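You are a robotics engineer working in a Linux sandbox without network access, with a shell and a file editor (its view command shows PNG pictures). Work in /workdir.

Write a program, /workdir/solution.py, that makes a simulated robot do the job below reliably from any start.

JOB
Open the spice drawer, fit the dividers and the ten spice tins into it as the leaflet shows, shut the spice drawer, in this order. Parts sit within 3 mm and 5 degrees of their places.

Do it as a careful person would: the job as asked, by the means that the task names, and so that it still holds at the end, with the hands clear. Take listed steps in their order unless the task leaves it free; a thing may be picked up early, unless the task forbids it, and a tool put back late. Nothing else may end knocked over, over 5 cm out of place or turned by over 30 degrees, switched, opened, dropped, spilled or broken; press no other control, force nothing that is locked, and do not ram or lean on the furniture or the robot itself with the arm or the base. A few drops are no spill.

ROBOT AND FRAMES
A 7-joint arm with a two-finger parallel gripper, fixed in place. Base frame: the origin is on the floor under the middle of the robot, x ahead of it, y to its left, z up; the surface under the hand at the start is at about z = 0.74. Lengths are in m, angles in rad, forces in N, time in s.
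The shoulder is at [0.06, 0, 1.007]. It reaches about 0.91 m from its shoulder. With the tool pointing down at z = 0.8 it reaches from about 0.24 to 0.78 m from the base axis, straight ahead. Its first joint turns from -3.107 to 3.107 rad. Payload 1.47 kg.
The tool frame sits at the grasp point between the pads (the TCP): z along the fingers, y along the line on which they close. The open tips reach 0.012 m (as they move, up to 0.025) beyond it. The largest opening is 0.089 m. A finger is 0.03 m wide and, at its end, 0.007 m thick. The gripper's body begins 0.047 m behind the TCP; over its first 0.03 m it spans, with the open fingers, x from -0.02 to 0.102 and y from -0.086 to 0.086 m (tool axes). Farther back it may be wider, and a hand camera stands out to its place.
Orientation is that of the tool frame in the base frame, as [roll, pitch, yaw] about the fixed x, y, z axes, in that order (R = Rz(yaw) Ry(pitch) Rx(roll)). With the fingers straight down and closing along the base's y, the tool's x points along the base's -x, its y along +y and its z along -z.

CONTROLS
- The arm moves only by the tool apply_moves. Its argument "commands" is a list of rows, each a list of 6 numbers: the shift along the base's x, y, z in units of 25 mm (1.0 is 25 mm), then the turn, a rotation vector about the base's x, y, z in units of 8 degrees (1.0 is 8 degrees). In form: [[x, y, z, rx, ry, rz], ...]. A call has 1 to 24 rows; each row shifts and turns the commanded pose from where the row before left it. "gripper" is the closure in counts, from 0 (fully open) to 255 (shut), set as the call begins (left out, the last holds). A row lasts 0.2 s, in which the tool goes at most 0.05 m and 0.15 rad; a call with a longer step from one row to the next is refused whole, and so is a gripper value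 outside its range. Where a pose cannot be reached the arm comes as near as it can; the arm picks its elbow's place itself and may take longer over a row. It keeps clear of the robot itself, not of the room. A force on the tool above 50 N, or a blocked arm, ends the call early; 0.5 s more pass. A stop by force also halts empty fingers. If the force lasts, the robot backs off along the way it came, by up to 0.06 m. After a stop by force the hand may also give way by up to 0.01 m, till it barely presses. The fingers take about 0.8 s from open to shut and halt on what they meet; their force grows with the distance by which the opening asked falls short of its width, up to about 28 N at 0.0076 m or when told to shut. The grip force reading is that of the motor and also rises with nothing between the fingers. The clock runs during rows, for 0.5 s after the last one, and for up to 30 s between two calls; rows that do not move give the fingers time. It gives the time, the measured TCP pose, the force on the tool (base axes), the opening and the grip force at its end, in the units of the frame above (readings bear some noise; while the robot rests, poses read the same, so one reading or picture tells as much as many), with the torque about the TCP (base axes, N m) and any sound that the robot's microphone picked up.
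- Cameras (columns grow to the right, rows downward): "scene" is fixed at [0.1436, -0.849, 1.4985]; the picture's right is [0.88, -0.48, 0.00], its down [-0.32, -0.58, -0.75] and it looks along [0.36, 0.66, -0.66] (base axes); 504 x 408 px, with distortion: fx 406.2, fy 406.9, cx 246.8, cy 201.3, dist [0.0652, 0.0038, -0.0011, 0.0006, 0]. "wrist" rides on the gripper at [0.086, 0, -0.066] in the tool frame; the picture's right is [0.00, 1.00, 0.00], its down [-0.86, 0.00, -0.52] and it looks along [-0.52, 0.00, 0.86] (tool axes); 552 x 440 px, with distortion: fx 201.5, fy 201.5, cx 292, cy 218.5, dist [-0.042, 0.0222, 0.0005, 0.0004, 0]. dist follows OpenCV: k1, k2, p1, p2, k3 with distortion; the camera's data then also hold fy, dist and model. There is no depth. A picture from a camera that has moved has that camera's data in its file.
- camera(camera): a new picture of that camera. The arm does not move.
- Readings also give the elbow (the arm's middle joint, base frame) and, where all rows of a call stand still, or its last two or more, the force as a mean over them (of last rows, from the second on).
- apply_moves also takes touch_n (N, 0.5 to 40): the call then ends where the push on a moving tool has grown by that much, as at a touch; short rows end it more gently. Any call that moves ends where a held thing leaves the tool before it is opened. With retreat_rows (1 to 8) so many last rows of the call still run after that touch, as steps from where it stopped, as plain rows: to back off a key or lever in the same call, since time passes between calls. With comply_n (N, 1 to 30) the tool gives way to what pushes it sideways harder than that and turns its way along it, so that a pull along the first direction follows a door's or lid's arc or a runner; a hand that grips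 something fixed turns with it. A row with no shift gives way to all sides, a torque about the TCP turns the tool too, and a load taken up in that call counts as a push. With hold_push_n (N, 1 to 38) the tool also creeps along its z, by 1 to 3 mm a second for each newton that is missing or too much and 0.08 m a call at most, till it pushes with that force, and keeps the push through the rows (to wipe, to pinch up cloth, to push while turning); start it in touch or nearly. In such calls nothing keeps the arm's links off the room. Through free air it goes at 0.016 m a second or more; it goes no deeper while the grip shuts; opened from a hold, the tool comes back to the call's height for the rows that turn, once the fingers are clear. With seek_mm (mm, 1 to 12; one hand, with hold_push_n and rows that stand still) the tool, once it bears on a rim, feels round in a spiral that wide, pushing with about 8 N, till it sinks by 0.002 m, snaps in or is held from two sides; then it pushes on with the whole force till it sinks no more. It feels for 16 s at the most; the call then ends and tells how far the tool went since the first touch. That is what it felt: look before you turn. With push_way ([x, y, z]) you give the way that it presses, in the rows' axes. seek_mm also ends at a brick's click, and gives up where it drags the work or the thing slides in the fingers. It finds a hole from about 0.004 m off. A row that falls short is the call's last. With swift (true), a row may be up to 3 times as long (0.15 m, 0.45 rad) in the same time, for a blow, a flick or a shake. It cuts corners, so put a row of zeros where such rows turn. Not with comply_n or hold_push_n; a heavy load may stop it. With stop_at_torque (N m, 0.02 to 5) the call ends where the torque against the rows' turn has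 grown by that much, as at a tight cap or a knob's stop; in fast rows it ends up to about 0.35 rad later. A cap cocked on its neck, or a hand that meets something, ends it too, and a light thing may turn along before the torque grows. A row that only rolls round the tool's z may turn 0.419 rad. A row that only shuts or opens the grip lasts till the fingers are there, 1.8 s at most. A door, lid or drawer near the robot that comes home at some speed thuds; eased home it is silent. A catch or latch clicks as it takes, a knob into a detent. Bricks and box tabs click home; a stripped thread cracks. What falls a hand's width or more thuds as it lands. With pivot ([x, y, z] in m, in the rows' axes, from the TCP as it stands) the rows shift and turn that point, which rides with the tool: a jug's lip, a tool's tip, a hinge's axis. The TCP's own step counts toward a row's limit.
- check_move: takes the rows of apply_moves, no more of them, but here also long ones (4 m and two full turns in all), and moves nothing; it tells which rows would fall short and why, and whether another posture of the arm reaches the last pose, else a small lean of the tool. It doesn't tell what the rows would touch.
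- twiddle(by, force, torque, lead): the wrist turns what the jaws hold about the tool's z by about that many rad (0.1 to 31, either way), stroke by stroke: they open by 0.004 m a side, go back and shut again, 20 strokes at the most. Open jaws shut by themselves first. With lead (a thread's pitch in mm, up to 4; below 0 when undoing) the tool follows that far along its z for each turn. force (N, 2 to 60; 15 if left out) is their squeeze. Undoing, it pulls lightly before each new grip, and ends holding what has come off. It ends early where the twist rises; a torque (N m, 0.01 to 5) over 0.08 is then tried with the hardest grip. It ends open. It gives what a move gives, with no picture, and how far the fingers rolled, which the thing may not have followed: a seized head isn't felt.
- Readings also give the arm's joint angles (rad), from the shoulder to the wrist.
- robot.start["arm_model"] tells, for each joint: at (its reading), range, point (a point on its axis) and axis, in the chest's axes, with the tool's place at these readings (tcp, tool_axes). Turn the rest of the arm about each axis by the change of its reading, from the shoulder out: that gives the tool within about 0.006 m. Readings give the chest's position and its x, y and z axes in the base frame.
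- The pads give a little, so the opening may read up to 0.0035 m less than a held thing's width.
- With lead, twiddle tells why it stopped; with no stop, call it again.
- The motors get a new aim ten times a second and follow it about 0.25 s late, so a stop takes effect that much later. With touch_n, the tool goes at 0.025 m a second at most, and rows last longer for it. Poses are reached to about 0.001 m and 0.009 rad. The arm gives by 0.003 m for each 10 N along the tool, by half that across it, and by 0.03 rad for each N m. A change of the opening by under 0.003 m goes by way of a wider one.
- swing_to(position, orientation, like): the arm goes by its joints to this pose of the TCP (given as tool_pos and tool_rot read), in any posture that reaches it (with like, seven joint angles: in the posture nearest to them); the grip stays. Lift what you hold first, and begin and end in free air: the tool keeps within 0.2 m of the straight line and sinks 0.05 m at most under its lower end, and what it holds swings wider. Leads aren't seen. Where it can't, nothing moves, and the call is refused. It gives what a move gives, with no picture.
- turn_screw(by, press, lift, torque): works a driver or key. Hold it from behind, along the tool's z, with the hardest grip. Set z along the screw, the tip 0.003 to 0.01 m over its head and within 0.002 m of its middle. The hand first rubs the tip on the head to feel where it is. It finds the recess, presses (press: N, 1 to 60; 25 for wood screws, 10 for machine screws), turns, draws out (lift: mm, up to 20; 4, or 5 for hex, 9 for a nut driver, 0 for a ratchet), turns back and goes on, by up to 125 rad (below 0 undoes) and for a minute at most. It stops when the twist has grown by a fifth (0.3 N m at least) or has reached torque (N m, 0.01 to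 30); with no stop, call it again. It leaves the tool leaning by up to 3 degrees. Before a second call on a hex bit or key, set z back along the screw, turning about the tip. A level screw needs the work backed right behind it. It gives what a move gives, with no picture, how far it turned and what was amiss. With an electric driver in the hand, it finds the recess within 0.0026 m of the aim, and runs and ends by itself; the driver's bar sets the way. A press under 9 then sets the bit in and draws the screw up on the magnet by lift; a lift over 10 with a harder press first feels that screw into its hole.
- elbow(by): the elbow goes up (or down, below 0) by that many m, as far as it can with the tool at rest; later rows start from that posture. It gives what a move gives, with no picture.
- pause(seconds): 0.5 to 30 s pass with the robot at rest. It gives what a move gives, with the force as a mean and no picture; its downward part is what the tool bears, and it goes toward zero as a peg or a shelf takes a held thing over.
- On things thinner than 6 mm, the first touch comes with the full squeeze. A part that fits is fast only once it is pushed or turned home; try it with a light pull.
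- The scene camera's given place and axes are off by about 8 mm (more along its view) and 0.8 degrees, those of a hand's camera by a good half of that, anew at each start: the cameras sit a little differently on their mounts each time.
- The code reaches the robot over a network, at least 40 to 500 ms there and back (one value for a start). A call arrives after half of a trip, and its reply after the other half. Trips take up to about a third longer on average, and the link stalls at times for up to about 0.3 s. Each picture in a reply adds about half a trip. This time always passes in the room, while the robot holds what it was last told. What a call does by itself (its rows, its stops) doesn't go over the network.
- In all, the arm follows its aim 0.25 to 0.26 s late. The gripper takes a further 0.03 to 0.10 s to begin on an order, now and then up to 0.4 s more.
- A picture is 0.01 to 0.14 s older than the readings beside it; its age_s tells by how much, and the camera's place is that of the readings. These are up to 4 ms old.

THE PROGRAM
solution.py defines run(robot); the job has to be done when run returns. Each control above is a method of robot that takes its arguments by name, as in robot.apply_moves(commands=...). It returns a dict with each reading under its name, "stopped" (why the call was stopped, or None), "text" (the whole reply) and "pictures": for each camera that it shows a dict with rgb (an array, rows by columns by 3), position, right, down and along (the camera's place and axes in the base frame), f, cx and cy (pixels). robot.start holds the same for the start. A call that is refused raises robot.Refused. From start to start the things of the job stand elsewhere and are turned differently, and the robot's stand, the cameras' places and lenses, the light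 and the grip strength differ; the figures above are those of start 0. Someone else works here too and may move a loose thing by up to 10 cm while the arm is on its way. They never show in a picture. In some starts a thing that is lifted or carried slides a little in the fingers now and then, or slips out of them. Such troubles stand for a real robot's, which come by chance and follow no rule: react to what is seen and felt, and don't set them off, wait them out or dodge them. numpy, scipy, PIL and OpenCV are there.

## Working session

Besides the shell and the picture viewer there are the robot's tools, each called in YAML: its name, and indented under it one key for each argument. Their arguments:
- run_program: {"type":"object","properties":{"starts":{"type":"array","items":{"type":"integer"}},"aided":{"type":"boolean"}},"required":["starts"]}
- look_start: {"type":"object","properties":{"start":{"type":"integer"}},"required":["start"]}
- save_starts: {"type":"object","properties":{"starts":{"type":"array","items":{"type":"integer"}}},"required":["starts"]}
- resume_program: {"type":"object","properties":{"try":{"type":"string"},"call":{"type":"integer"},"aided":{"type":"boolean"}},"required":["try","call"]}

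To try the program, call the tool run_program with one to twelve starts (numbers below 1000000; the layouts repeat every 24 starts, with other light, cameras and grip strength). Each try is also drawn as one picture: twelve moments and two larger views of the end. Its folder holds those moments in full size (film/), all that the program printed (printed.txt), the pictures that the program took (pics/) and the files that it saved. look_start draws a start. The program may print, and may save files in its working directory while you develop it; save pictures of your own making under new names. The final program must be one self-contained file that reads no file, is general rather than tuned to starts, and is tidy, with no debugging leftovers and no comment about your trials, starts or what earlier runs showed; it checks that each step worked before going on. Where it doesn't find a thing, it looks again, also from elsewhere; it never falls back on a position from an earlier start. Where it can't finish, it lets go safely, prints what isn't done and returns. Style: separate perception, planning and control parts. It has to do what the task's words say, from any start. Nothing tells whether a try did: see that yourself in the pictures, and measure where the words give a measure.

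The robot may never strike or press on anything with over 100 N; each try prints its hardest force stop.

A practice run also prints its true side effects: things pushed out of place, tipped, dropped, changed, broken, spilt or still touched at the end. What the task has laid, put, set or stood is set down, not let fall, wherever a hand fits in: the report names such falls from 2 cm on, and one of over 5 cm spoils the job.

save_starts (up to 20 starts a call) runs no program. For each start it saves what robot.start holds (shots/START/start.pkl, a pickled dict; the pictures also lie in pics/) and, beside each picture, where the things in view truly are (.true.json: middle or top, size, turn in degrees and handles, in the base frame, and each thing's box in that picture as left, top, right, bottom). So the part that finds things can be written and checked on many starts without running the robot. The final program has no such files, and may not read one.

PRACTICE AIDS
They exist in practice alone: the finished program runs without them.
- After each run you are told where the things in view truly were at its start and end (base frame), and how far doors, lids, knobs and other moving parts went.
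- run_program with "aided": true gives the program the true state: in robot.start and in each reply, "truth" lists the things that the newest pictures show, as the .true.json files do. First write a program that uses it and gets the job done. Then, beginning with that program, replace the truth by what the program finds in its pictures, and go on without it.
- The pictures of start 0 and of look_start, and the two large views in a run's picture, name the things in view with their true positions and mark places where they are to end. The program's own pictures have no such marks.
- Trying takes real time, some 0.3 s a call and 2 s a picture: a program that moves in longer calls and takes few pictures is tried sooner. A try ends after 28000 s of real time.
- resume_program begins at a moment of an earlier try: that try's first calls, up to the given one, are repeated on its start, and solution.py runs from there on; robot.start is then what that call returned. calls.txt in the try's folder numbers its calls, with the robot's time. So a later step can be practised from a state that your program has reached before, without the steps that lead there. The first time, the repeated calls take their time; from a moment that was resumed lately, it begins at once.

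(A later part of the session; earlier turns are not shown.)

View /workdir/runs/007_start8/film.png

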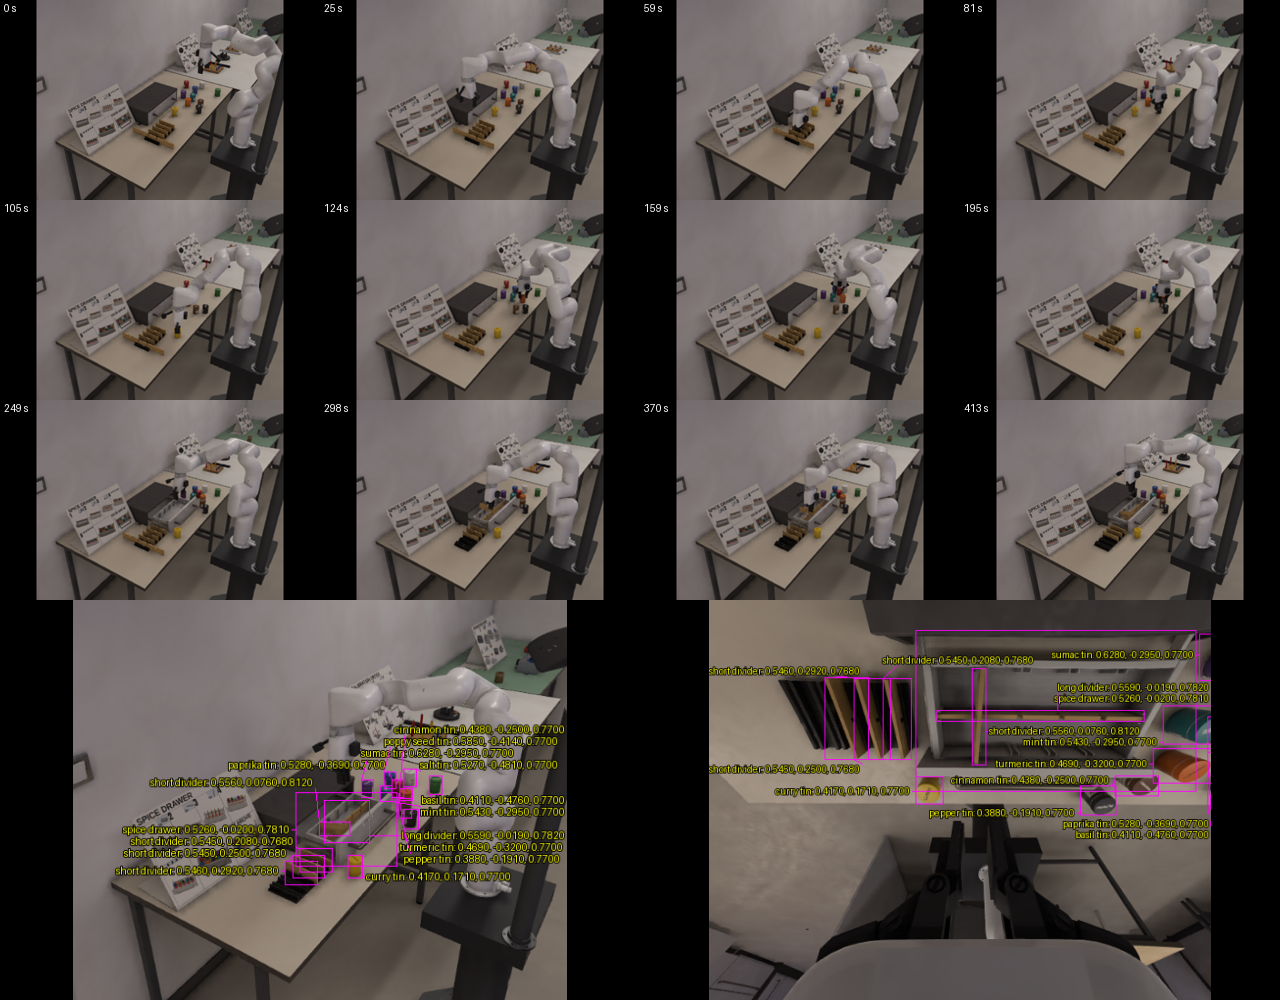

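```bash
cd /workdir && wc -l src/*.py && cat runs/007_start8/printed.txt | tail -20 && grep -n "" runs/007_start8/dev.txt | sed -n '110,330p' | cut -c1-230
```

```text
  266 src/a_base.py
  534 src/b_see.py
  291 src/c_plan.py
  100 src/d_control.py
  433 src/e_job.py
   88 src/z_dev.py
 1712 total
Done: look over the table
Done: clear the drawer's way
Done: open the drawer
Stopped, as a divider could not be fitted. Not done: fit the dividers; fit the tins; shut the drawer; put the rack back
calls 230
110:    #63 t139 to [ 527.  -478.9  824.4] err [0.5 0.2 0.8] [-0. -0. -0.] F[0.8, -0.5, -0.1] T[-0.01, 0.0, -0.01] w44.9 q3 -0.36 q7 -0.20 salt tin in tool [-3.8  0.7 29. ] tilt 0 
111:    > set_tin_down salt P[ 527.  -478.9  799.4]y-45.7 P[-3.7  0.2 29.2]y-180.0 0.0020 #63
112:      #64 t140 to [ 527.  -478.9  804.4] err [-0.8 -0.5 -0.2] [-0. -0. -0.] F[0.5, 0.0, -0.5] T[0.0, -0.07, 0.02] w44.9 q3 -0.35 q7 -0.21 salt tin in tool [-3.3  0.6 29.1] tilt 0 
113:      #65 t142 to [ 526.2 -479.4  795.4] err [ 0.1 -0.5  3.9] [0. 0. 0.] F[-0.2, -0.3, 0.2] T[0.02, -0.01, 0.01] w44.9 q3 -0.35 q7 -0.21 salt tin in tool [-3.8  0.4 29.1] tilt 0 STOP stopped in row 5: the force on the tool cha
114:      #67 t145 to [ 525.8 -478.9  859.5] err [ 1.4  0.1 -0.5] [0. 0. 0.] F[0.3, -0.2, 0.6] T[-0.01, 0.02, -0.05] w54.2 q3 -0.38 q7 -0.18 
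115:    < set_tin_down True
116:  > park_tin paprika #67
117:    > take_tin paprika . #67
118:      #68 t147 to [ 689.9 -462.3  858.5] err [ 0.  -0.2 -0.2] [-0.2  0.  -0.2] F[0.6, 0.6, -0.1] T[0.01, -0.02, -0.03] w64.3 q3 -0.29 q7 -0.12 
119:      > spot_tin paprika 0.1500 #68
120:        = locate_tins paprika err[0.4 0.3 0. ] (0.2s)
121:      < spot_tin True
122:      > take P[ 689.3 -462.4  798.5]y-36.3 0.0460 0.0640 #69
123:        #70 t150 to [ 689.3 -462.4  828.5] err [0.7 0.9 1.2] [-0.2  0.   0.3] F[0.5, 0.5, -0.1] T[0.01, -0.01, -0.01] w64.3 q3 -0.28 q7 -0.13 
124:        #71 t152 to [ 689.3 -462.4  798.5] err [-0.1 -0.6 -0.5] [ 0.1  0.3 -0.1] F[0.0, 0.3, 0.5] T[0.01, 0.02, -0.01] w64.3 q3 -0.27 q7 -0.13 
125:      < take True
126:    < take_tin P[-6.1  0.3 27.7]y-179.9
127:    #73 t158 to [ 526.4 -366.5  823.1] err [-1.4 -1.1 -0.2] [-0.2  0.3  0.2] F[-0.3, -0.2, 0.2] T[0.01, 0.0, -0.02] w44.8 q3 -0.62 q7 0.45 paprika tin in tool [-6.2  0.3 27.4] tilt 0 
128:    > set_tin_down paprika P[ 526.4 -366.5  798.1]y-68.4 P[-6.1  0.3 27.7]y-179.9 0.0020 #73
129:      #74 t160 to [ 526.4 -366.5  803.1] err [-0.7  0.6 -0.4] [ 0.1 -0.1  0.2] F[0.3, -0.1, -0.1] T[-0.04, 0.0, 0.01] w44.8 q3 -0.57 q7 0.43 paprika tin in tool [-6.2  0.2 27.2] tilt 0 
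130:      #75 t162 to [ 525.7 -365.9  794.1] err [ 0.4 -0.3  4. ] [-0.1 -0.   0. ] F[0.4, 1.0, -0.2] T[0.01, 0.02, 0.02] w44.8 q3 -0.56 q7 0.43 paprika tin in tool [-5.5 -0.1 27.9] tilt 0 STOP stopped in row 5: the force on the to
131:      #77 t165 to [ 526.  -366.2  858.1] err [-0.5  0.1  0.4] [0. 0. 0.] F[0.4, 0.1, 0.7] T[0.02, 0.0, -0.01] w54.0 q3 -0.67 q7 0.47 
132:    < set_tin_down True
133:  > find_tins [paprika,basil,salt,sumac] #77
134:    > look_from -0.0900 -0.0600 1.0000 3.1416 #77
135:      #78 t169 to [ 516.6  -80.  1000. ] err [ 1.  -0.7 -1. ] [-0.1  0.2 -0.3] F[0.2, -0.9, 0.2] T[0.0, -0.02, 0.01] w88.8 q3 -0.50 q7 -0.15 
136:    > look_from -0.0600 -0.3800 1.0000 2.5000 #79
137:      #80 t173 to [ 547.7 -399.9 1000. ] err [ 0.   0.4 -0.9] [ 0.  -0.1  0.2] F[0.2, -0.1, -0.6] T[-0.01, 0.01, 0.01] w88.8 q3 -0.69 q7 -0.26 
138:    > look_from 0.0600 -0.3600 1.0000 1.5708 #81
139:      #82 t176 to [ 667.6 -379.5 1000. ] err [0.2 0.1 1.1] [-0.1 -0.  -0.1] F[-0.3, 0.2, 0.0] T[-0.01, 0.02, -0.04] w88.8 q3 -0.83 q7 0.73 
140:    = locate_tins salt err[ 0.5 -0.8  0. ] poppy seed err[ 0.8 -0.1  0. ] sumac err[0.5 0.2 0. ] turmeric err[-0.9 -0.4  0. ] mint err[-0.   0.7  0. ] basil err[ 0.9 -0.7  0. ] pepper err[ 0.4 -0.1  0. ] paprika err[-0.7 -0.5 
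141:  = plan_rack_place P[545.7 292.6   0. ]y-0.3 (0.1s)
142:  = tins_to_move ['cinnamon'] (0.3s)
143:  > park_tin cinnamon #83
144:    > take_tin cinnamon . #83
145:      #84 t184 to [ 442.7 -147.5  859.2] err [-1.2  0.5 -0.1] [-0.   0.2  0.2] F[0.0, 0.2, -0.1] T[0.04, 0.03, -0.01] w64.2 q3 -0.87 q7 -0.35 
146:      > spot_tin cinnamon 0.1500 #84
147:        = locate_tins cinnamon err[-0.8  0.1  0. ] (0.3s)
148:      < spot_tin True
149:      > take P[ 442.2 -146.9  799.2]y1.4 0.0460 0.0640 #85
150:        #86 t186 to [ 442.2 -146.9  829.2] err [ 0.3 -0.3 -0.3] [-0.   0.1  0.1] F[0.3, -0.6, 0.0] T[-0.03, 0.01, 0.02] w64.2 q3 -0.87 q7 -0.44 
151:        #87 t188 to [ 442.2 -146.9  799.2] err [-0.4  0.8  0.1] [ 0.   0.  -0.3] F[-0.3, 0.0, 0.4] T[0.01, -0.02, 0.01] w64.2 q3 -0.82 q7 -0.54 
152:      < take True
153:    < take_tin P[ 0.2  0.1 30. ]y-180.0
154:    #89 t193 to [ 437. -250.  825.] err [-0.2 -0.6 -0.3] [-0.  -0.2  0.2] F[-0.7, 0.3, -0.2] T[0.01, -0.03, -0.01] w45.0 q3 -0.94 q7 -0.26 cinnamon tin in tool [ 1.1 -0.3 29.7] tilt 0 
155:    > set_tin_down cinnamon P[ 437. -250.  800.]y-33.6 P[ 0.2  0.1 30. ]y-180.0 0.0020 #89
156:      #90 t195 to [ 437. -250.  805.] err [ 0.3  1.  -0. ] [-0.  -0.2 -0.2] F[0.0, -0.1, -0.9] T[0.01, 0.02, 0.0] w45.0 q3 -0.88 q7 -0.29 cinnamon tin in tool [ 1.   0.5 30. ] tilt 0 
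157:      #91 t197 to [ 437.3 -249.   796. ] err [ 0.3 -0.4  4. ] [0. 0. 0.] F[0.0, -0.6, 0.1] T[-0.01, -0.01, 0.0] w45.0 q3 -0.87 q7 -0.31 cinnamon tin in tool [ 0.5  0.3 30. ] tilt 0 STOP stopped in row 5: the force on the tool 
158:      #93 t199 to [ 437.6 -249.4  860. ] err [-0.9  0.9 -0.5] [-0.  -0.   0.1] F[0.5, -0.2, -0.1] T[0.02, -0.01, -0.03] w54.6 q3 -1.01 q7 -0.14 
159:    < set_tin_down True
160:  > find_tins [paprika,basil,salt,sumac] #93
161:    > look_from -0.0900 -0.0600 1.0000 3.1416 #93
162:      #94 t203 to [ 516.6  -80.  1000. ] err [1.5 0.3 0.3] [-0.3  0.3  0.2] F[-0.4, 0.0, 0.0] T[-0.02, 0.03, 0.0] w88.7 q3 -0.78 q7 -0.14 
163:    > look_from -0.0600 -0.3800 1.0000 2.5000 #95
164:      #96 t206 to [ 547.7 -399.9 1000. ] err [-0.4 -1.   0.2] [ 0.2 -0.3 -0. ] F[-0.2, -0.3, 0.2] T[0.0, 0.0, -0.03] w88.7 q3 -0.88 q7 -0.32 
165:    > look_from 0.0600 -0.3600 1.0000 1.5708 #97
166:      #98 t210 to [ 667.6 -379.5 1000. ] err [ 0.5  0.6 -0.5] [ 0.1  0.1 -0. ] F[-0.8, -0.4, 0.4] T[-0.01, -0.01, 0.01] w88.7 q3 -0.99 q7 0.68 
167:    = locate_tins salt err[ 0.5 -1.   0. ] poppy seed err[ 0.9 -0.2  0. ] sumac err[0.5 0.  0. ] mint err[0.1 0.5 0. ] turmeric err[-0.8 -0.4  0. ] basil err[ 1.2 -0.6  0. ] pepper err[ 0.4 -0.4  0. ] paprika err[-0.6 -0.6  0.
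168:  = plan_rack_place P[545.7 292.6   0. ]y-0.3 (0.1s)
169:  = tins_to_move [] (0.4s)
170:> open_drawer  #99
171:  > slide_drawer 0.1750 #99
172:    #101 t220 to [603.  -19.7 895.2] err [-0.6 -1.   0.1] [-0.   0.2 -0.3] F[1.0, 0.2, 0.1] T[-0.02, -0.04, 0.0] w36.2 q3 -0.72 q7 -1.87 
173:    > take P[603.  -19.7 805.2]y90.2 0.0140 0.0360 0.0020 #101
174:      #102 t222 to [603.  -19.7 835.2] err [0.8 2.4 0.1] [-0.1  0.2  0.2] F[0.2, -0.5, -0.3] T[-0.02, 0.01, 0.0] w36.2 q3 -0.47 q7 -2.14 
175:      #103 t224 to [603.  -19.7 835.2] err [-1.  -1.2 -0.9] [ 0.2 -0.3  0.2] F[-0.4, 0.5, 0.0] T[-0.01, -0.03, -0.01] w36.2 q3 -0.44 q7 -2.18 
176:      #104 t226 to [603.  -19.7 805.2] err [0.8 0.4 1. ] [-0.1  0.2 -0.4] F[0.6, -0.4, -0.3] T[0.0, 0.01, -0.01] w36.2 q3 -0.33 q7 -2.25 
177:    < take True
178:    #106 t235 to [436.  -20.  806.3] err [-0.   0.4  0. ] [ 0.1 -0.2  0.1] F[2.2, 1.9, 0.4] T[0.03, 0.02, 0.09] w14.6 q3 0.07 q7 -3.03 spice drawer in tool [-0.4 74.6 64. ] tilt None 
179:    #107 t238 to [424.  -20.  806.3] err [4.2 0.3 0. ] [ 0.1 -0.2  0.1] F[-3.1, 1.5, 0.4] T[0.11, -0.08, 0.05] w14.6 q3 0.08 q7 -3.08 spice drawer in tool [-0.3 74.4 63.9] tilt None STOP stopped in row 11: the force on the too
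180:    #109 t242 to [428.2 -19.8 896.3] err [-0.5  0.7  0.1] [-0.  -0.1 -0.1] F[0.1, -0.1, 0.9] T[0.02, -0.02, 0.0] w35.3 q3 0.45 q7 -2.06 
181:  > look_from -0.0700 -0.0300 0.9400 -1.5708 #109
182:    #110 t244 to [536.5 -49.9 940. ] err [ 0.4 -0.9 -0.6] [ 0.  -0.1 -0. ] F[-0.3, -0.2, 0.0] T[0.01, -0.03, 0.03] w88.6 q3 0.63 q7 -1.64 
183:  > look_from -0.0900 0.0000 0.9300 3.1416 #111
184:    #112 t249 to [516.4 -20.  930. ] err [0.4 1.1 0.4] [0.1 0.1 0.1] F[-0.2, 0.6, -0.1] T[0.0, 0.04, 0.02] w88.6 q3 0.58 q7 -0.05 
185:  > look_from -0.0700 0.0300 0.9400 1.5708 #113
186:    #114 t253 to [536.3  10.1 940. ] err [-0.1 -0.4 -0.5] [ 0.  -0.1  0. ] F[0.1, 0.2, -1.0] T[0.0, -0.02, -0.01] w88.6 q3 0.56 q7 1.61 
187:  = calibrate P[606.2 -19.3   0. ]y0.2 slide 175.6 sup 0.94 cam [-1.3 -0.1 -6.4 -3.1  6.  -3.7] true [([[0.431, -0.02, 0.798]], 0.1749)] (1.5s)
188:> fit_dividers  #115
189:  > fit_divider 0 #115
190:    > take_divider 4 #115
191:      #116 t260 to [546.2 376.6 856.7] err [-0.1 -0.1  0.9] [-0.   0.1 -0.3] F[0.1, 0.3, 0.0] T[-0.04, -0.03, 0.02] w27.6 q3 0.83 q7 1.01 
192:      > spot_rack . P[545.7 292.6   0. ]y-0.3 #117
193:        = locate_rack P[545.5 292.1   0. ]y-0.3 0.69 (0.9s)
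194:      < spot_rack True
195:      = fit_standing_divider moved [0.  0.2 0. ] -0.1 sup 0.87 err[0.  0.2 0. ] (0.1s)
196:      > take P[546.  376.2 796.7]y-0.4 0.0060 0.0280 #117
197:        #118 t262 to [546.  376.2 826.7] err [-0.7  0.8  0.3] [0.1 0.1 0.4] F[-0.4, 0.8, 0.3] T[-0.05, 0.04, -0.01] w27.6 q3 0.80 q7 1.02 
198:        #119 t264 to [546.  376.2 796.7] err [-0.1 -0.8 -0.7] [-0.   0.1 -0.2] F[-0.3, -0.3, -0.5] T[0.04, 0.01, 0.01] w27.6 q3 0.76 q7 1.04 
199:      < take True
200:    < take_divider P[ 0.2 -0.9 27.9]y180.0
201:    #121 t267 to [545.9 375.3 820.9] err [-0.2  0.2 -0. ] [0. 0. 0.] F[1.0, -0.3, -0.3] T[0.02, -0.02, 0.02] w5.7 q3 0.78 q7 1.03 long divider in tool [ 0.4 -0.5 27.9] tilt 0 
202:    > insert_divider 0 P[ 0.2 -0.9 27.9]y180.0 #121
203:      #122 t272 to [554.1 -19.4 893.9] err [0.1 0.8 0.4] [-0.   0.2 -0.1] F[-0.4, -0.4, -0.2] T[-0.01, -0.01, -0.01] w5.7 q3 0.63 q7 1.64 long divider in tool [ 0.5  0.2 28.3] tilt 0 
204:      > see_held_divider P[ 0.2 -0.9 27.9]y180.0 0.3130 #122
205:        = fit_held moved [-0.8  1.3 -0.3] [-0. -1. -0.] sup 1.00 err[-0.5  0.2  0.3] (0.1s)
206:        > check_slide . [<<run_path>.Box object at 0x7f72a571cd10>] #123
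207:          = measure_slide 175.89 sup 0.98 n 270 true [0.1749] (0.1s)
208:          = measure_slide 168.11 sup 0.46 n 270 true [0.1749] (0.1s)
209:          = measure_slide 165.04 sup 0.22 n 272 true [0.1749] (0.1s)
210:      < see_held_divider P[ 1.   0.4 28.2]y-180.0
211:      #124 t275 to [555.1 -18.1 864.7] err [ 0.2 -0.  -0.8] [-0.1  0.2  0. ] F[-0.1, -0.5, -0.8] T[0.01, -0.02, 0.01] w5.7 q3 0.60 q7 1.69 long divider in tool [ 0.4  0.3 27.9] tilt 1 
212:      #125 t276 to [555.1 -18.1 859.7] err [-0.1  0.4  0.2] [-0.1  0.2  0. ] F[-0.7, 0.2, -0.8] T[0.01, 0.0, 0.0] w5.7 q3 0.60 q7 1.70 long divider in tool [ 0.8 -0.  27.9] tilt 1 
213:      #126 t279 to [555.1 -18.1 807.2] err [ 0.9 -0.5  2.3] [ 0.1 -0.4 -0.1] F[0.1, 0.6, 0.0] T[-0.02, -0.02, -0.05] w5.7 q3 0.54 q7 1.75 long divider in tool [ 1.   0.2 27.5] tilt 0 STOP stopped in row 2: the force on the too
214:    < insert_divider True
215:    #128 t282 to [555.9 -18.6 879.5] err [-0.6  0.   0.7] [ 0.  -0.1  0.1] F[-0.5, 0.2, 0.7] T[0.02, 0.0, -0.01] w17.8 q3 0.58 q7 1.66 
216:    > divider_seated 0 #128
217:      = fit_standing_divider moved [-0.  -1.6  0. ] -0.1 sup 0.92 err[0.4 0.5 0. ] (0.1s)
218:    < divider_seated True
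219:  > fit_divider 1 #129
220:    > take_divider 3 #129
221:      #130 t286 to [514.8 334.2 856.7] err [-0.1 -0.7  0.1] [-0.2  0.2 -0.1] F[1.0, 0.3, 0.2] T[-0.06, -0.02, -0.03] w27.8 q3 0.85 q7 0.98 
222:      > spot_rack . P[545.5 292.1   0. ]y-0.3 #131
223:        = locate_rack P[545.5 291.8   0. ]y-0.4 0.61 (0.7s)
224:      < spot_rack True
225:      = fit_standing_divider moved [-0.1  0.   0. ] -0.3 sup 0.90 err[-0.3 -0.1  0. ] (0.1s)
226:      > take P[514.7 334.2 796.7]y-0.7 0.0060 0.0280 #131
227:        #132 t289 to [514.7 334.2 826.7] err [-0.3 -0.3 -0.9] [ 0.  -0.2  0.3] F[0.6, 0.5, 0.9] T[0.03, 0.0, 0.02] w27.8 q3 0.83 q7 1.02 
228:        #133 t291 to [514.7 334.2 796.7] err [-0.4  0.6  0.3] [-0.  -0.2 -0.2] F[-0.1, -0.9, -0.4] T[0.0, 0.02, -0.02] w27.8 q3 0.79 q7 1.05 
229:      < take True
230:    < take_divider P[31.1  0.4 29.3]y180.0
231:    #135 t294 to [514.5 334.8 822.2] err [ 0.4 -0.1  0.3] [0.1 0.2 0. ] F[-0.4, -0.7, 0.4] T[0.01, -0.04, -0.01] w5.9 q3 0.81 q7 1.02 short divider in tool [31.1  0.2 29.5] tilt 0 
232:    > insert_divider 1 P[31.1  0.4 29.3]y180.0 #135
233:      #136 t298 to [523.3  77.1 895.2] err [-0.4 -0.5 -0.9] [-0.1  0.2 -0.1] F[-0.2, -0.4, -0.5] T[-0.03, 0.01, 0.01] w5.9 q3 0.99 q7 0.28 short divider in tool [31.1 -0.4 29.3] tilt 0 
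234:      > see_held_divider P[31.1  0.4 29.3]y180.0 0.1210 #136
235:        = fit_held moved [-0.9 -0.2  2.2] [-0.   1.2  0. ] sup 0.98 err[-0.4 -0.2  2.4] (0.1s)
236:        > check_slide . [<<run_path>.Box object at 0x7f728fd67e90>] #137
237:          = measure_slide 175.51 sup 0.93 n 226 true [0.1748] (0.1s)
238:          = measure_slide 167.47 sup 0.44 n 225 true [0.1748] (0.1s)
239:          = measure_slide 165.30 sup 0.31 n 225 true [0.1748] (0.1s)
240:      < see_held_divider P[32.   0.3 27.1]y180.0
241:      #138 t301 to [523.3  77.  864.1] err [ 0.3  0.3 -0.1] [ 0.1 -0.3  0. ] F[0.4, 0.3, 0.3] T[0.01, -0.01, -0.02] w5.9 q3 0.97 q7 0.36 short divider in tool [31.8  0.4 29.6] tilt 1 
242:      #139 t302 to [523.3  77.  859.1] err [-0.4 -0.6  0.2] [-0.2  0.1  0. ] F[0.3, -0.2, -0.4] T[0.03, 0.01, 0.0] w5.9 q3 0.96 q7 0.37 short divider in tool [31.7  0.4 29.7] tilt 1 
243:      #140 t303 to [523.3  77.  859.1] err [-0.2  1.   0.2] [-0.2  0.1  0. ] F[0.1, -0.4, -0.4] T[0.01, 0.0, 0.02] w5.9 q3 0.96 q7 0.38 short divider in tool [31.5 -0.  29.7] tilt 1 
244:      #141 t304 to [523.3  77.  859.1] err [0.3 0.2 0.2] [-0.2  0.1  0. ] F[0.2, -0.1, -0.4] T[-0.01, 0.03, 0.01] w5.9 q3 0.96 q7 0.38 short divider in tool [31.   0.2 29.7] tilt 1 
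245:      #142 t305 to [523.3  77.  806.6] err [ 1.5  0.  48.4] [-0.2 -0.1  0. ] F[2.3, 0.8, -0.1] T[0.03, -0.06, -0.02] w5.9 q3 0.95 q7 0.38 short divider in tool [31.7 -0.  29.5] tilt 1 STOP stopped in row 1: the force on the to
246:      #143 t306 to [524.8  77.  864.1] err [-1.5  0.2  0.5] [ 0.5  0.3 -0.1] F[0.3, -0.7, -0.4] T[0.02, 0.03, 0.03] w5.9 q3 0.97 q7 0.35 short divider in tool [31.3  0.4 28.9] tilt 1 
247:      > see_held_divider P[32.   0.3 27.1]y180.0 0.1210 #143
248:        = fit_held moved [-0.   0.1 -0.3] [-0.   0.3  0. ] sup 0.98 err[0.1 0.4 2.5] (0.1s)
249:        > check_slide . [<<run_path>.Box object at 0x7f728fd66ab0>] #144
250:          = measure_slide 175.55 sup 0.97 n 152 true [0.175] (0.0s)
251:          = measure_slide 167.80 sup 0.32 n 183 true [0.175] (0.0s)
252:          = measure_slide 160.58 sup 0.28 n 182 true [0.175] (0.0s)
253:      < see_held_divider P[32.1  0.3 27.3]y180.0
254:      #145 t308 to [522.1  77.  864.5] err [ 0.2 -0.2 -0. ] [-0.2 -0.4 -0. ] F[0.3, 0.3, 0.2] T[0.02, 0.01, 0.0] w5.9 q3 0.97 q7 0.36 short divider in tool [31.1 -0.2 29. ] tilt 1 
255:      #146 t309 to [522.1  77.  859.5] err [-0.1 -0.1 -0.3] [0.1 0.3 0.1] F[0.1, -0.1, -1.5] T[0.01, 0.02, 0.01] w5.9 q3 0.96 q7 0.37 short divider in tool [31.8  0.  29.3] tilt 2 
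256:      #147 t310 to [522.1  77.  859.5] err [-0.4  0.1 -0.4] [-0.1 -0.3 -0. ] F[-0.1, -0.4, -0.5] T[0.0, 0.01, -0.01] w5.9 q3 0.96 q7 0.37 short divider in tool [31.8  0.1 28.6] tilt 1 
257:      #148 t312 to [522.1  77.  807. ] err [ 0.3 -0.  48.8] [-0.1 -0.3 -0. ] F[-0.2, 0.3, -0.3] T[0.02, 0.03, -0.01] w5.9 q3 0.95 q7 0.38 short divider in tool [31.1  0.  30.3] tilt 3 STOP stopped in row 1: the force on the to
258:      #149 t313 to [522.4  77.  864.5] err [-0.6  0.1  0.5] [0. 0. 0.] F[-0.2, 0.3, -0.3] T[-0.01, 0.0, 0.0] w5.9 q3 0.96 q7 0.36 short divider in tool [30.7  0.1 30.5] tilt 3 
259:      > see_held_divider P[32.1  0.3 27.3]y180.0 0.1210 #149
260:        = fit_held moved [-0.6 -0.1  1.9] [ 0.  -0.3 -0. ] sup 0.96 err[1.2 0.1 5.1] (0.1s)
261:        > check_slide . [<<run_path>.Box object at 0x7f728fd67bf0>] #150
262:          = measure_slide 175.68 sup 0.81 n 152 true [0.175] (0.1s)
263:          = measure_slide 168.66 sup 0.17 n 186 true [0.175] (0.1s)
264:          = measure_slide 160.68 sup 0.39 n 183 true [0.175] (0.1s)
265:      < see_held_divider P[32.6  0.2 25.5]y180.0
266:      #151 t315 to [523.7  76.9 862.5] err [0.3 0.2 0.8] [-0.1 -0.   0. ] F[0.5, 1.2, -0.4] T[-0.01, 0.04, 0.01] w5.9 q3 0.95 q7 0.36 short divider in tool [30.5  0.1 30.8] tilt 3 
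267:      #152 t316 to [523.7  76.9 857.5] err [ 0.  -0.5  0.1] [0.3 0.2 0.1] F[0.1, -0.4, 0.4] T[-0.02, -0.02, -0.02] w5.9 q3 0.95 q7 0.36 short divider in tool [30.9 -0.3 30. ] tilt 4 
268:      #153 t317 to [523.7  76.9 805. ] err [ 0.  -0.2 49.3] [0.3 0.2 0.1] F[0.2, 0.4, 0.0] T[0.02, 0.03, 0.01] w5.9 q3 0.94 q7 0.37 short divider in tool [30.9 -0.  29.7] tilt 5 STOP stopped in row 1: the force on the tool cha
269:      #154 t318 to [523.7  76.7 862.5] err [-0.5 -0.5  0.3] [ 0.   0.  -0.1] F[0.8, -0.3, -0.4] T[-0.03, 0.0, 0.0] w5.9 q3 0.95 q7 0.35 short divider in tool [30.4  0.4 30.2] tilt 5 
270:      > see_held_divider P[32.6  0.2 25.5]y180.0 0.1210 #154
271:        = fit_held moved [  0.    0.3 -11. ] [-0.   0.7  0. ] sup 0.96 err[ 0.4 -0.4 -6.1] (0.1s)
272:        > check_slide . [<<run_path>.Box object at 0x7f728fd67d70>] #155
273:          = measure_slide 175.45 sup 0.95 n 152 true [0.1746] (0.1s)
274:          = measure_slide 167.61 sup 0.23 n 184 true [0.1746] (0.1s)
275:          = measure_slide 161.40 sup 0.16 n 181 true [0.1746] (0.1s)
276:      < see_held_divider P[32.8  0.5 36.5]y179.9
277:      #156 t320 to [523.2  75.9 873.9] err [0.3 0.4 0.2] [-0.2  0.1  0.1] F[0.2, -0.5, 0.9] T[0.0, -0.02, -0.02] w5.9 q3 0.96 q7 0.34 short divider in tool [30.4  0.3 30.2] tilt 5 
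278:      #157 t321 to [523.2  75.9 868.9] err [-0.9 -0.1  0.1] [-0.2  0.2  0.1] F[0.6, -0.7, -0.5] T[-0.01, 0.04, 0.02] w5.9 q3 0.95 q7 0.35 short divider in tool [30.7 -0.2 30. ] tilt 5 
279:      #158 t322 to [523.2  75.9 868.9] err [ 0.8 -0.3  0.3] [ 0.1 -0.3  0.1] F[-0.5, -0.2, -0.1] T[0.02, -0.02, 0.02] w5.9 q3 0.95 q7 0.34 short divider in tool [30.7 -0.3 30.5] tilt 5 
280:      #159 t324 to [523.2  75.9 868.9] err [ 0.5  0.1 -0.4] [-0.2  0.1  0. ] F[-0.2, 0.9, 0.2] T[0.03, 0.03, 0.01] w5.9 q3 0.95 q7 0.35 short divider in tool [31.3 -0.  30.5] tilt 5 
281:      #160 t325 to [523.2  75.9 868.9] err [-0.5 -0.5 -0.7] [-0.2  0.1  0.1] F[0.9, 0.2, -0.6] T[-0.03, 0.03, -0.02] w5.9 q3 0.95 q7 0.35 short divider in tool [31.3  0.4 30.2] tilt 5 
282:      #161 t326 to [523.2  75.9 868.9] err [ 0.3 -0.   0.5] [0.5 0.  0. ] F[0.2, -0.1, -0.5] T[0.0, -0.01, -0.01] w5.9 q3 0.95 q7 0.33 short divider in tool [31.4  0.3 30.5] tilt 5 
283:      #162 t327 to [523.2  75.9 868.9] err [-0.2  0.4 -0.9] [-0.3  0.1  0. ] F[0.1, -0.5, -0.5] T[-0.01, 0.0, 0.0] w5.9 q3 0.95 q7 0.36 short divider in tool [30.9  0.2 30.1] tilt 5 
284:      #163 t329 to [523.2  75.9 816.4] err [-0.7  1.1 38. ] [-0.5  0.1  0. ] F[0.2, 0.2, -0.3] T[0.01, -0.01, -0.02] w5.9 q3 0.92 q7 0.38 short divider in tool [30.5 -0.2 30.5] tilt 6 STOP stopped in row 1: the force on the to
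285:      #164 t330 to [523.2  75.9 816.4] err [ 0.1  1.1 36.6] [-0.2 -0.   0. ] F[0.5, -0.2, 1.1] T[0.01, 0.04, -0.02] w5.9 q3 0.92 q7 0.38 short divider in tool [29.6 -0.1 32.2] tilt 9 STOP stopped in row 1: the force on the too
286:      #165 t332 to [523.3  77.  873.9] err [ 0.2 -0.9 -0.2] [0. 0. 0.] F[-0.3, 1.1, -0.8] T[0.03, -0.01, -0.01] w5.9 q3 0.94 q7 0.34 short divider in tool [29.4  0.  31.9] tilt 9 
287:      > see_held_divider P[32.8  0.5 36.5]y179.9 0.1210 #165
288:        = fit_held moved [ 0.  -0.1  1.3] [ 0.  -0.3  0. ] sup 0.96 err[ 1.5  0.2 -3.3] (0.1s)
289:        > check_slide . [<<run_path>.Box object at 0x7f728fd66db0>] #166
290:          = measure_slide 175.13 sup 0.97 n 196 true [0.1747] (0.1s)
291:          = measure_slide 168.85 sup 0.13 n 195 true [0.1747] (0.1s)
292:          = measure_slide 160.53 sup 0.32 n 203 true [0.1747] (0.1s)
293:      < see_held_divider P[32.7  0.4 35.2]y179.9
294:      #167 t333 to [523.4  78.5 872.5] err [-0.7  0.   0.5] [-0.  -0.1  0. ] F[-0.4, -0.7, -0.5] T[-0.03, 0.04, 0.0] w5.9 q3 0.95 q7 0.34 short divider in tool [30.  -0.5 31.3] tilt 9 
295:      #168 t334 to [523.4  78.5 867.5] err [0.6 0.3 0.2] [-0.1 -0.2  0. ] F[-0.1, 0.6, 0.1] T[0.0, 0.02, 0.01] w5.9 q3 0.94 q7 0.35 short divider in tool [29.7 -0.2 32.1] tilt 8 
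296:      #169 t336 to [523.4  78.5 867.5] err [-0.3  0.2  0.1] [ 0.1  0.3 -0.3] F[-0.2, -0.2, -1.1] T[0.01, 0.02, 0.01] w5.9 q3 0.93 q7 0.35 short divider in tool [29.9 -0.3 31.7] tilt 9 
297:      #170 t336 to [523.4  78.5 867.5] err [ 1.2 -0.6  0.1] [-0.   0.3 -0.3] F[-1.1, -0.2, 0.5] T[0.03, 0.0, -0.01] w5.9 q3 0.93 q7 0.35 short divider in tool [30.4 -0.2 31.7] tilt 9 
298:      #171 t338 to [523.4  78.5 867.5] err [-1.1  0.2  0.1] [-0.1 -0.4  0.3] F[0.1, -0.5, 0.0] T[0.03, 0.03, -0.01] w5.9 q3 0.94 q7 0.34 short divider in tool [30.3 -0.2 32.1] tilt 8 
299:      #172 t339 to [523.4  78.5 867.5] err [ 0.4  0.1 -0.3] [ 0.5 -0.1  0.2] F[0.8, -0.7, -0.5] T[-0.01, 0.02, 0.03] w5.9 q3 0.94 q7 0.34 short divider in tool [30.  -0.  31.5] tilt 9 
300:      #173 t340 to [523.4  78.5 867.5] err [ 0.3  0.  -0.2] [-0.4  0.1 -0.2] F[-0.3, 0.0, -0.4] T[0.0, 0.01, -0.01] w5.9 q3 0.93 q7 0.36 short divider in tool [30.1  0.2 31.5] tilt 9 
301:      #174 t342 to [523.4  78.5 815. ] err [-0.3  0.4 40.1] [-0.4  0.1 -0.2] F[0.7, -0.5, 0.4] T[-0.02, -0.05, 0.04] w5.9 q3 0.91 q7 0.38 short divider in tool [29.7  0.6 31.3] tilt 9 STOP stopped in row 1: the force on the to
302:      #175 t343 to [523.4  78.5 815. ] err [ 0.2 -0.4 35.8] [-0.4  0.1 -0.4] F[-0.6, -1.2, -0.2] T[-0.05, -0.01, -0.03] w5.9 q3 0.90 q7 0.39 short divider in tool [29.2 -0.3 32. ] tilt 12 STOP stopped in row 1: the force on th
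303:      #176 t344 to [523.4  78.5 815. ] err [ 0.3 -0.5 34.1] [-0.3  0.1 -0.2] F[1.0, 0.0, -0.2] T[-0.03, 0.03, -0.03] w5.9 q3 0.89 q7 0.39 short divider in tool [29.2 -0.3 32.4] tilt 13 STOP stopped in row 1: the force on the t
304:      #177 t346 to [523.7  78.  872.5] err [-0.3  1.1  0.3] [-0.1 -0.3  0. ] F[2.4, 0.0, -1.6] T[-0.01, -0.11, 0.02] w5.9 q3 0.92 q7 0.34 short divider in tool [29.3 -0.2 33.2] tilt 13 
305:      > see_held_divider P[32.7  0.4 35.2]y179.9 0.1210 #177
306:        = fit_held moved [-0.7  0.   4. ] [-0.   0.5 -0. ] sup 0.88 err[ 3.  -0.2  2.2] (0.1s)
307:        > check_slide . [<<run_path>.Box object at 0x7f728fd67fb0>] #178
308:          = measure_slide 175.74 sup 0.98 n 194 true [0.175] (0.1s)
309:          = measure_slide 167.74 sup 0.39 n 191 true [0.175] (0.0s)
310:          = measure_slide 161.50 sup 0.25 n 201 true [0.175] (0.1s)
311:      < see_held_divider P[33.3  0.4 31.1]y179.9
312:      #179 t348 to [519.9  77.2 868.7] err [3.5 1.3 3.9] [ 0.2 -0.7  0.2] F[1.5, -0.5, -0.9] T[0.02, -0.11, -0.01] w5.9 q3 0.92 q7 0.32 short divider in tool [29.3 -0.2 33. ] tilt 13 STOP stopped in row 1: the force on the too
313:      #180 t349 to [519.9  77.2 863.7] err [3.5 0.9 3.8] [-0.5 -0.3 -0.1] F[6.8, 0.1, 3.3] T[0.05, -0.15, -0.02] w5.9 q3 0.91 q7 0.35 short divider in tool [29.5 -0.2 32.7] tilt 13 
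314:      #181 t350 to [519.9  77.2 863.7] err [3.3 0.3 2.4] [ 0.2 -0.7 -0.2] F[10.8, 0.9, 5.7] T[0.04, -0.27, -0.03] w5.9 q3 0.91 q7 0.34 short divider in tool [29.5 -0.4 32.5] tilt 12 
315:      #182 t351 to [519.9  77.2 863.7] err [1.1 0.1 1.1] [ 0.1 -0.1 -0.2] F[12.8, 1.0, 4.5] T[0.02, -0.35, -0.06] w5.9 q3 0.91 q7 0.34 short divider in tool [32.   0.3 30.8] tilt 11 
316:      #183 t352 to [519.9  77.2 863.7] err [0.4 0.2 0.5] [-0.1 -0.1  0.2] F[11.7, 0.5, 5.1] T[0.01, -0.35, 0.0] w5.9 q3 0.91 q7 0.34 short divider in tool [31.7  0.5 30.2] tilt 10 
317:      #184 t353 to [519.9  77.2 863.7] err [-0.5  0.1  0.1] [-0.1 -0.1  0.2] F[12.8, 0.9, 5.1] T[0.02, -0.34, 0.0] w5.9 q3 0.91 q7 0.34 short divider in tool [32.6  0.4 28.7] tilt 9 
318:      #185 t354 to [519.9  77.2 863.7] err [-0.5 -0.4 -1.6] [-0.3  0.2 -0.4] F[10.5, 0.9, 4.9] T[0.05, -0.24, 0.0] w5.9 q3 0.90 q7 0.35 short divider in tool [32.7 -0.5 28.9] tilt 9 
319:      #186 t356 to [519.9  77.2 811.2] err [-0.6 -0.4 38.1] [ 0.1  0.2 -0.3] F[0.4, 1.1, 0.3] T[0.02, -0.02, -0.03] w5.9 q3 0.88 q7 0.36 short divider in tool [32.8 -0.3 28.1] tilt 8 STOP stopped in row 1: the force on the too
320:      #187 t358 to [519.9  77.2 811.2] err [-0.2 -0.7 38. ] [ 0.1  0.2 -0.4] F[1.0, -0.5, 0.8] T[0.02, 0.01, 0.0] w5.9 q3 0.88 q7 0.37 short divider in tool [33.4  0.3 28. ] tilt 9 STOP stopped in row 1: the force on the tool 
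321:      #188 t359 to [519.7  76.5 868.7] err [-0.5  0.3 -0.2] [0. 0. 0.] F[1.4, 0.2, 0.2] T[0.0, -0.05, 0.0] w5.9 q3 0.90 q7 0.33 short divider in tool [32.8 -0.3 27.3] tilt 8 
322:      > see_held_divider P[33.3  0.4 31.1]y179.9 0.1210 #188
323:        = fit_held moved [-2.6  0.1 -4.5] [0.  1.8 0. ] sup 0.88 err[ 2.  -0.6 -8. ] (0.1s)
324:        > check_slide . [<<run_path>.Box object at 0x7f72a571cd10>] #189
325:          = measure_slide 175.85 sup 0.83 n 191 true [0.175] (0.1s)
326:          = measure_slide 169.53 sup 0.17 n 189 true [0.175] (0.1s)
327:          = measure_slide 161.35 sup 0.31 n 196 true [0.175] (0.1s)
328:      < see_held_divider P[36.1  0.5 35.6]y179.9
329:      #190 t361 to [523.2  77.3 874.4] err [-0.3 -0.7  0.7] [-0.1 -0.2  0.1] F[0.3, -0.4, -0.8] T[-0.01, 0.0, -0.02] w5.9 q3 0.90 q7 0.32 short divider in tool [32.9 -0.4 28.1] tilt 9 
330:      #191 t362 to [523.2  77.3 869.4] err [ 0.2  1.  -0.4] [ 0.1 -0.2 -0.1] F[0.5, -0.1, -0.9] T[-0.01, 0.04, -0.03] w5.9 q3 0.89 q7 0.34 short divider in tool [33.4  0.3 28. ] tilt 9 
```

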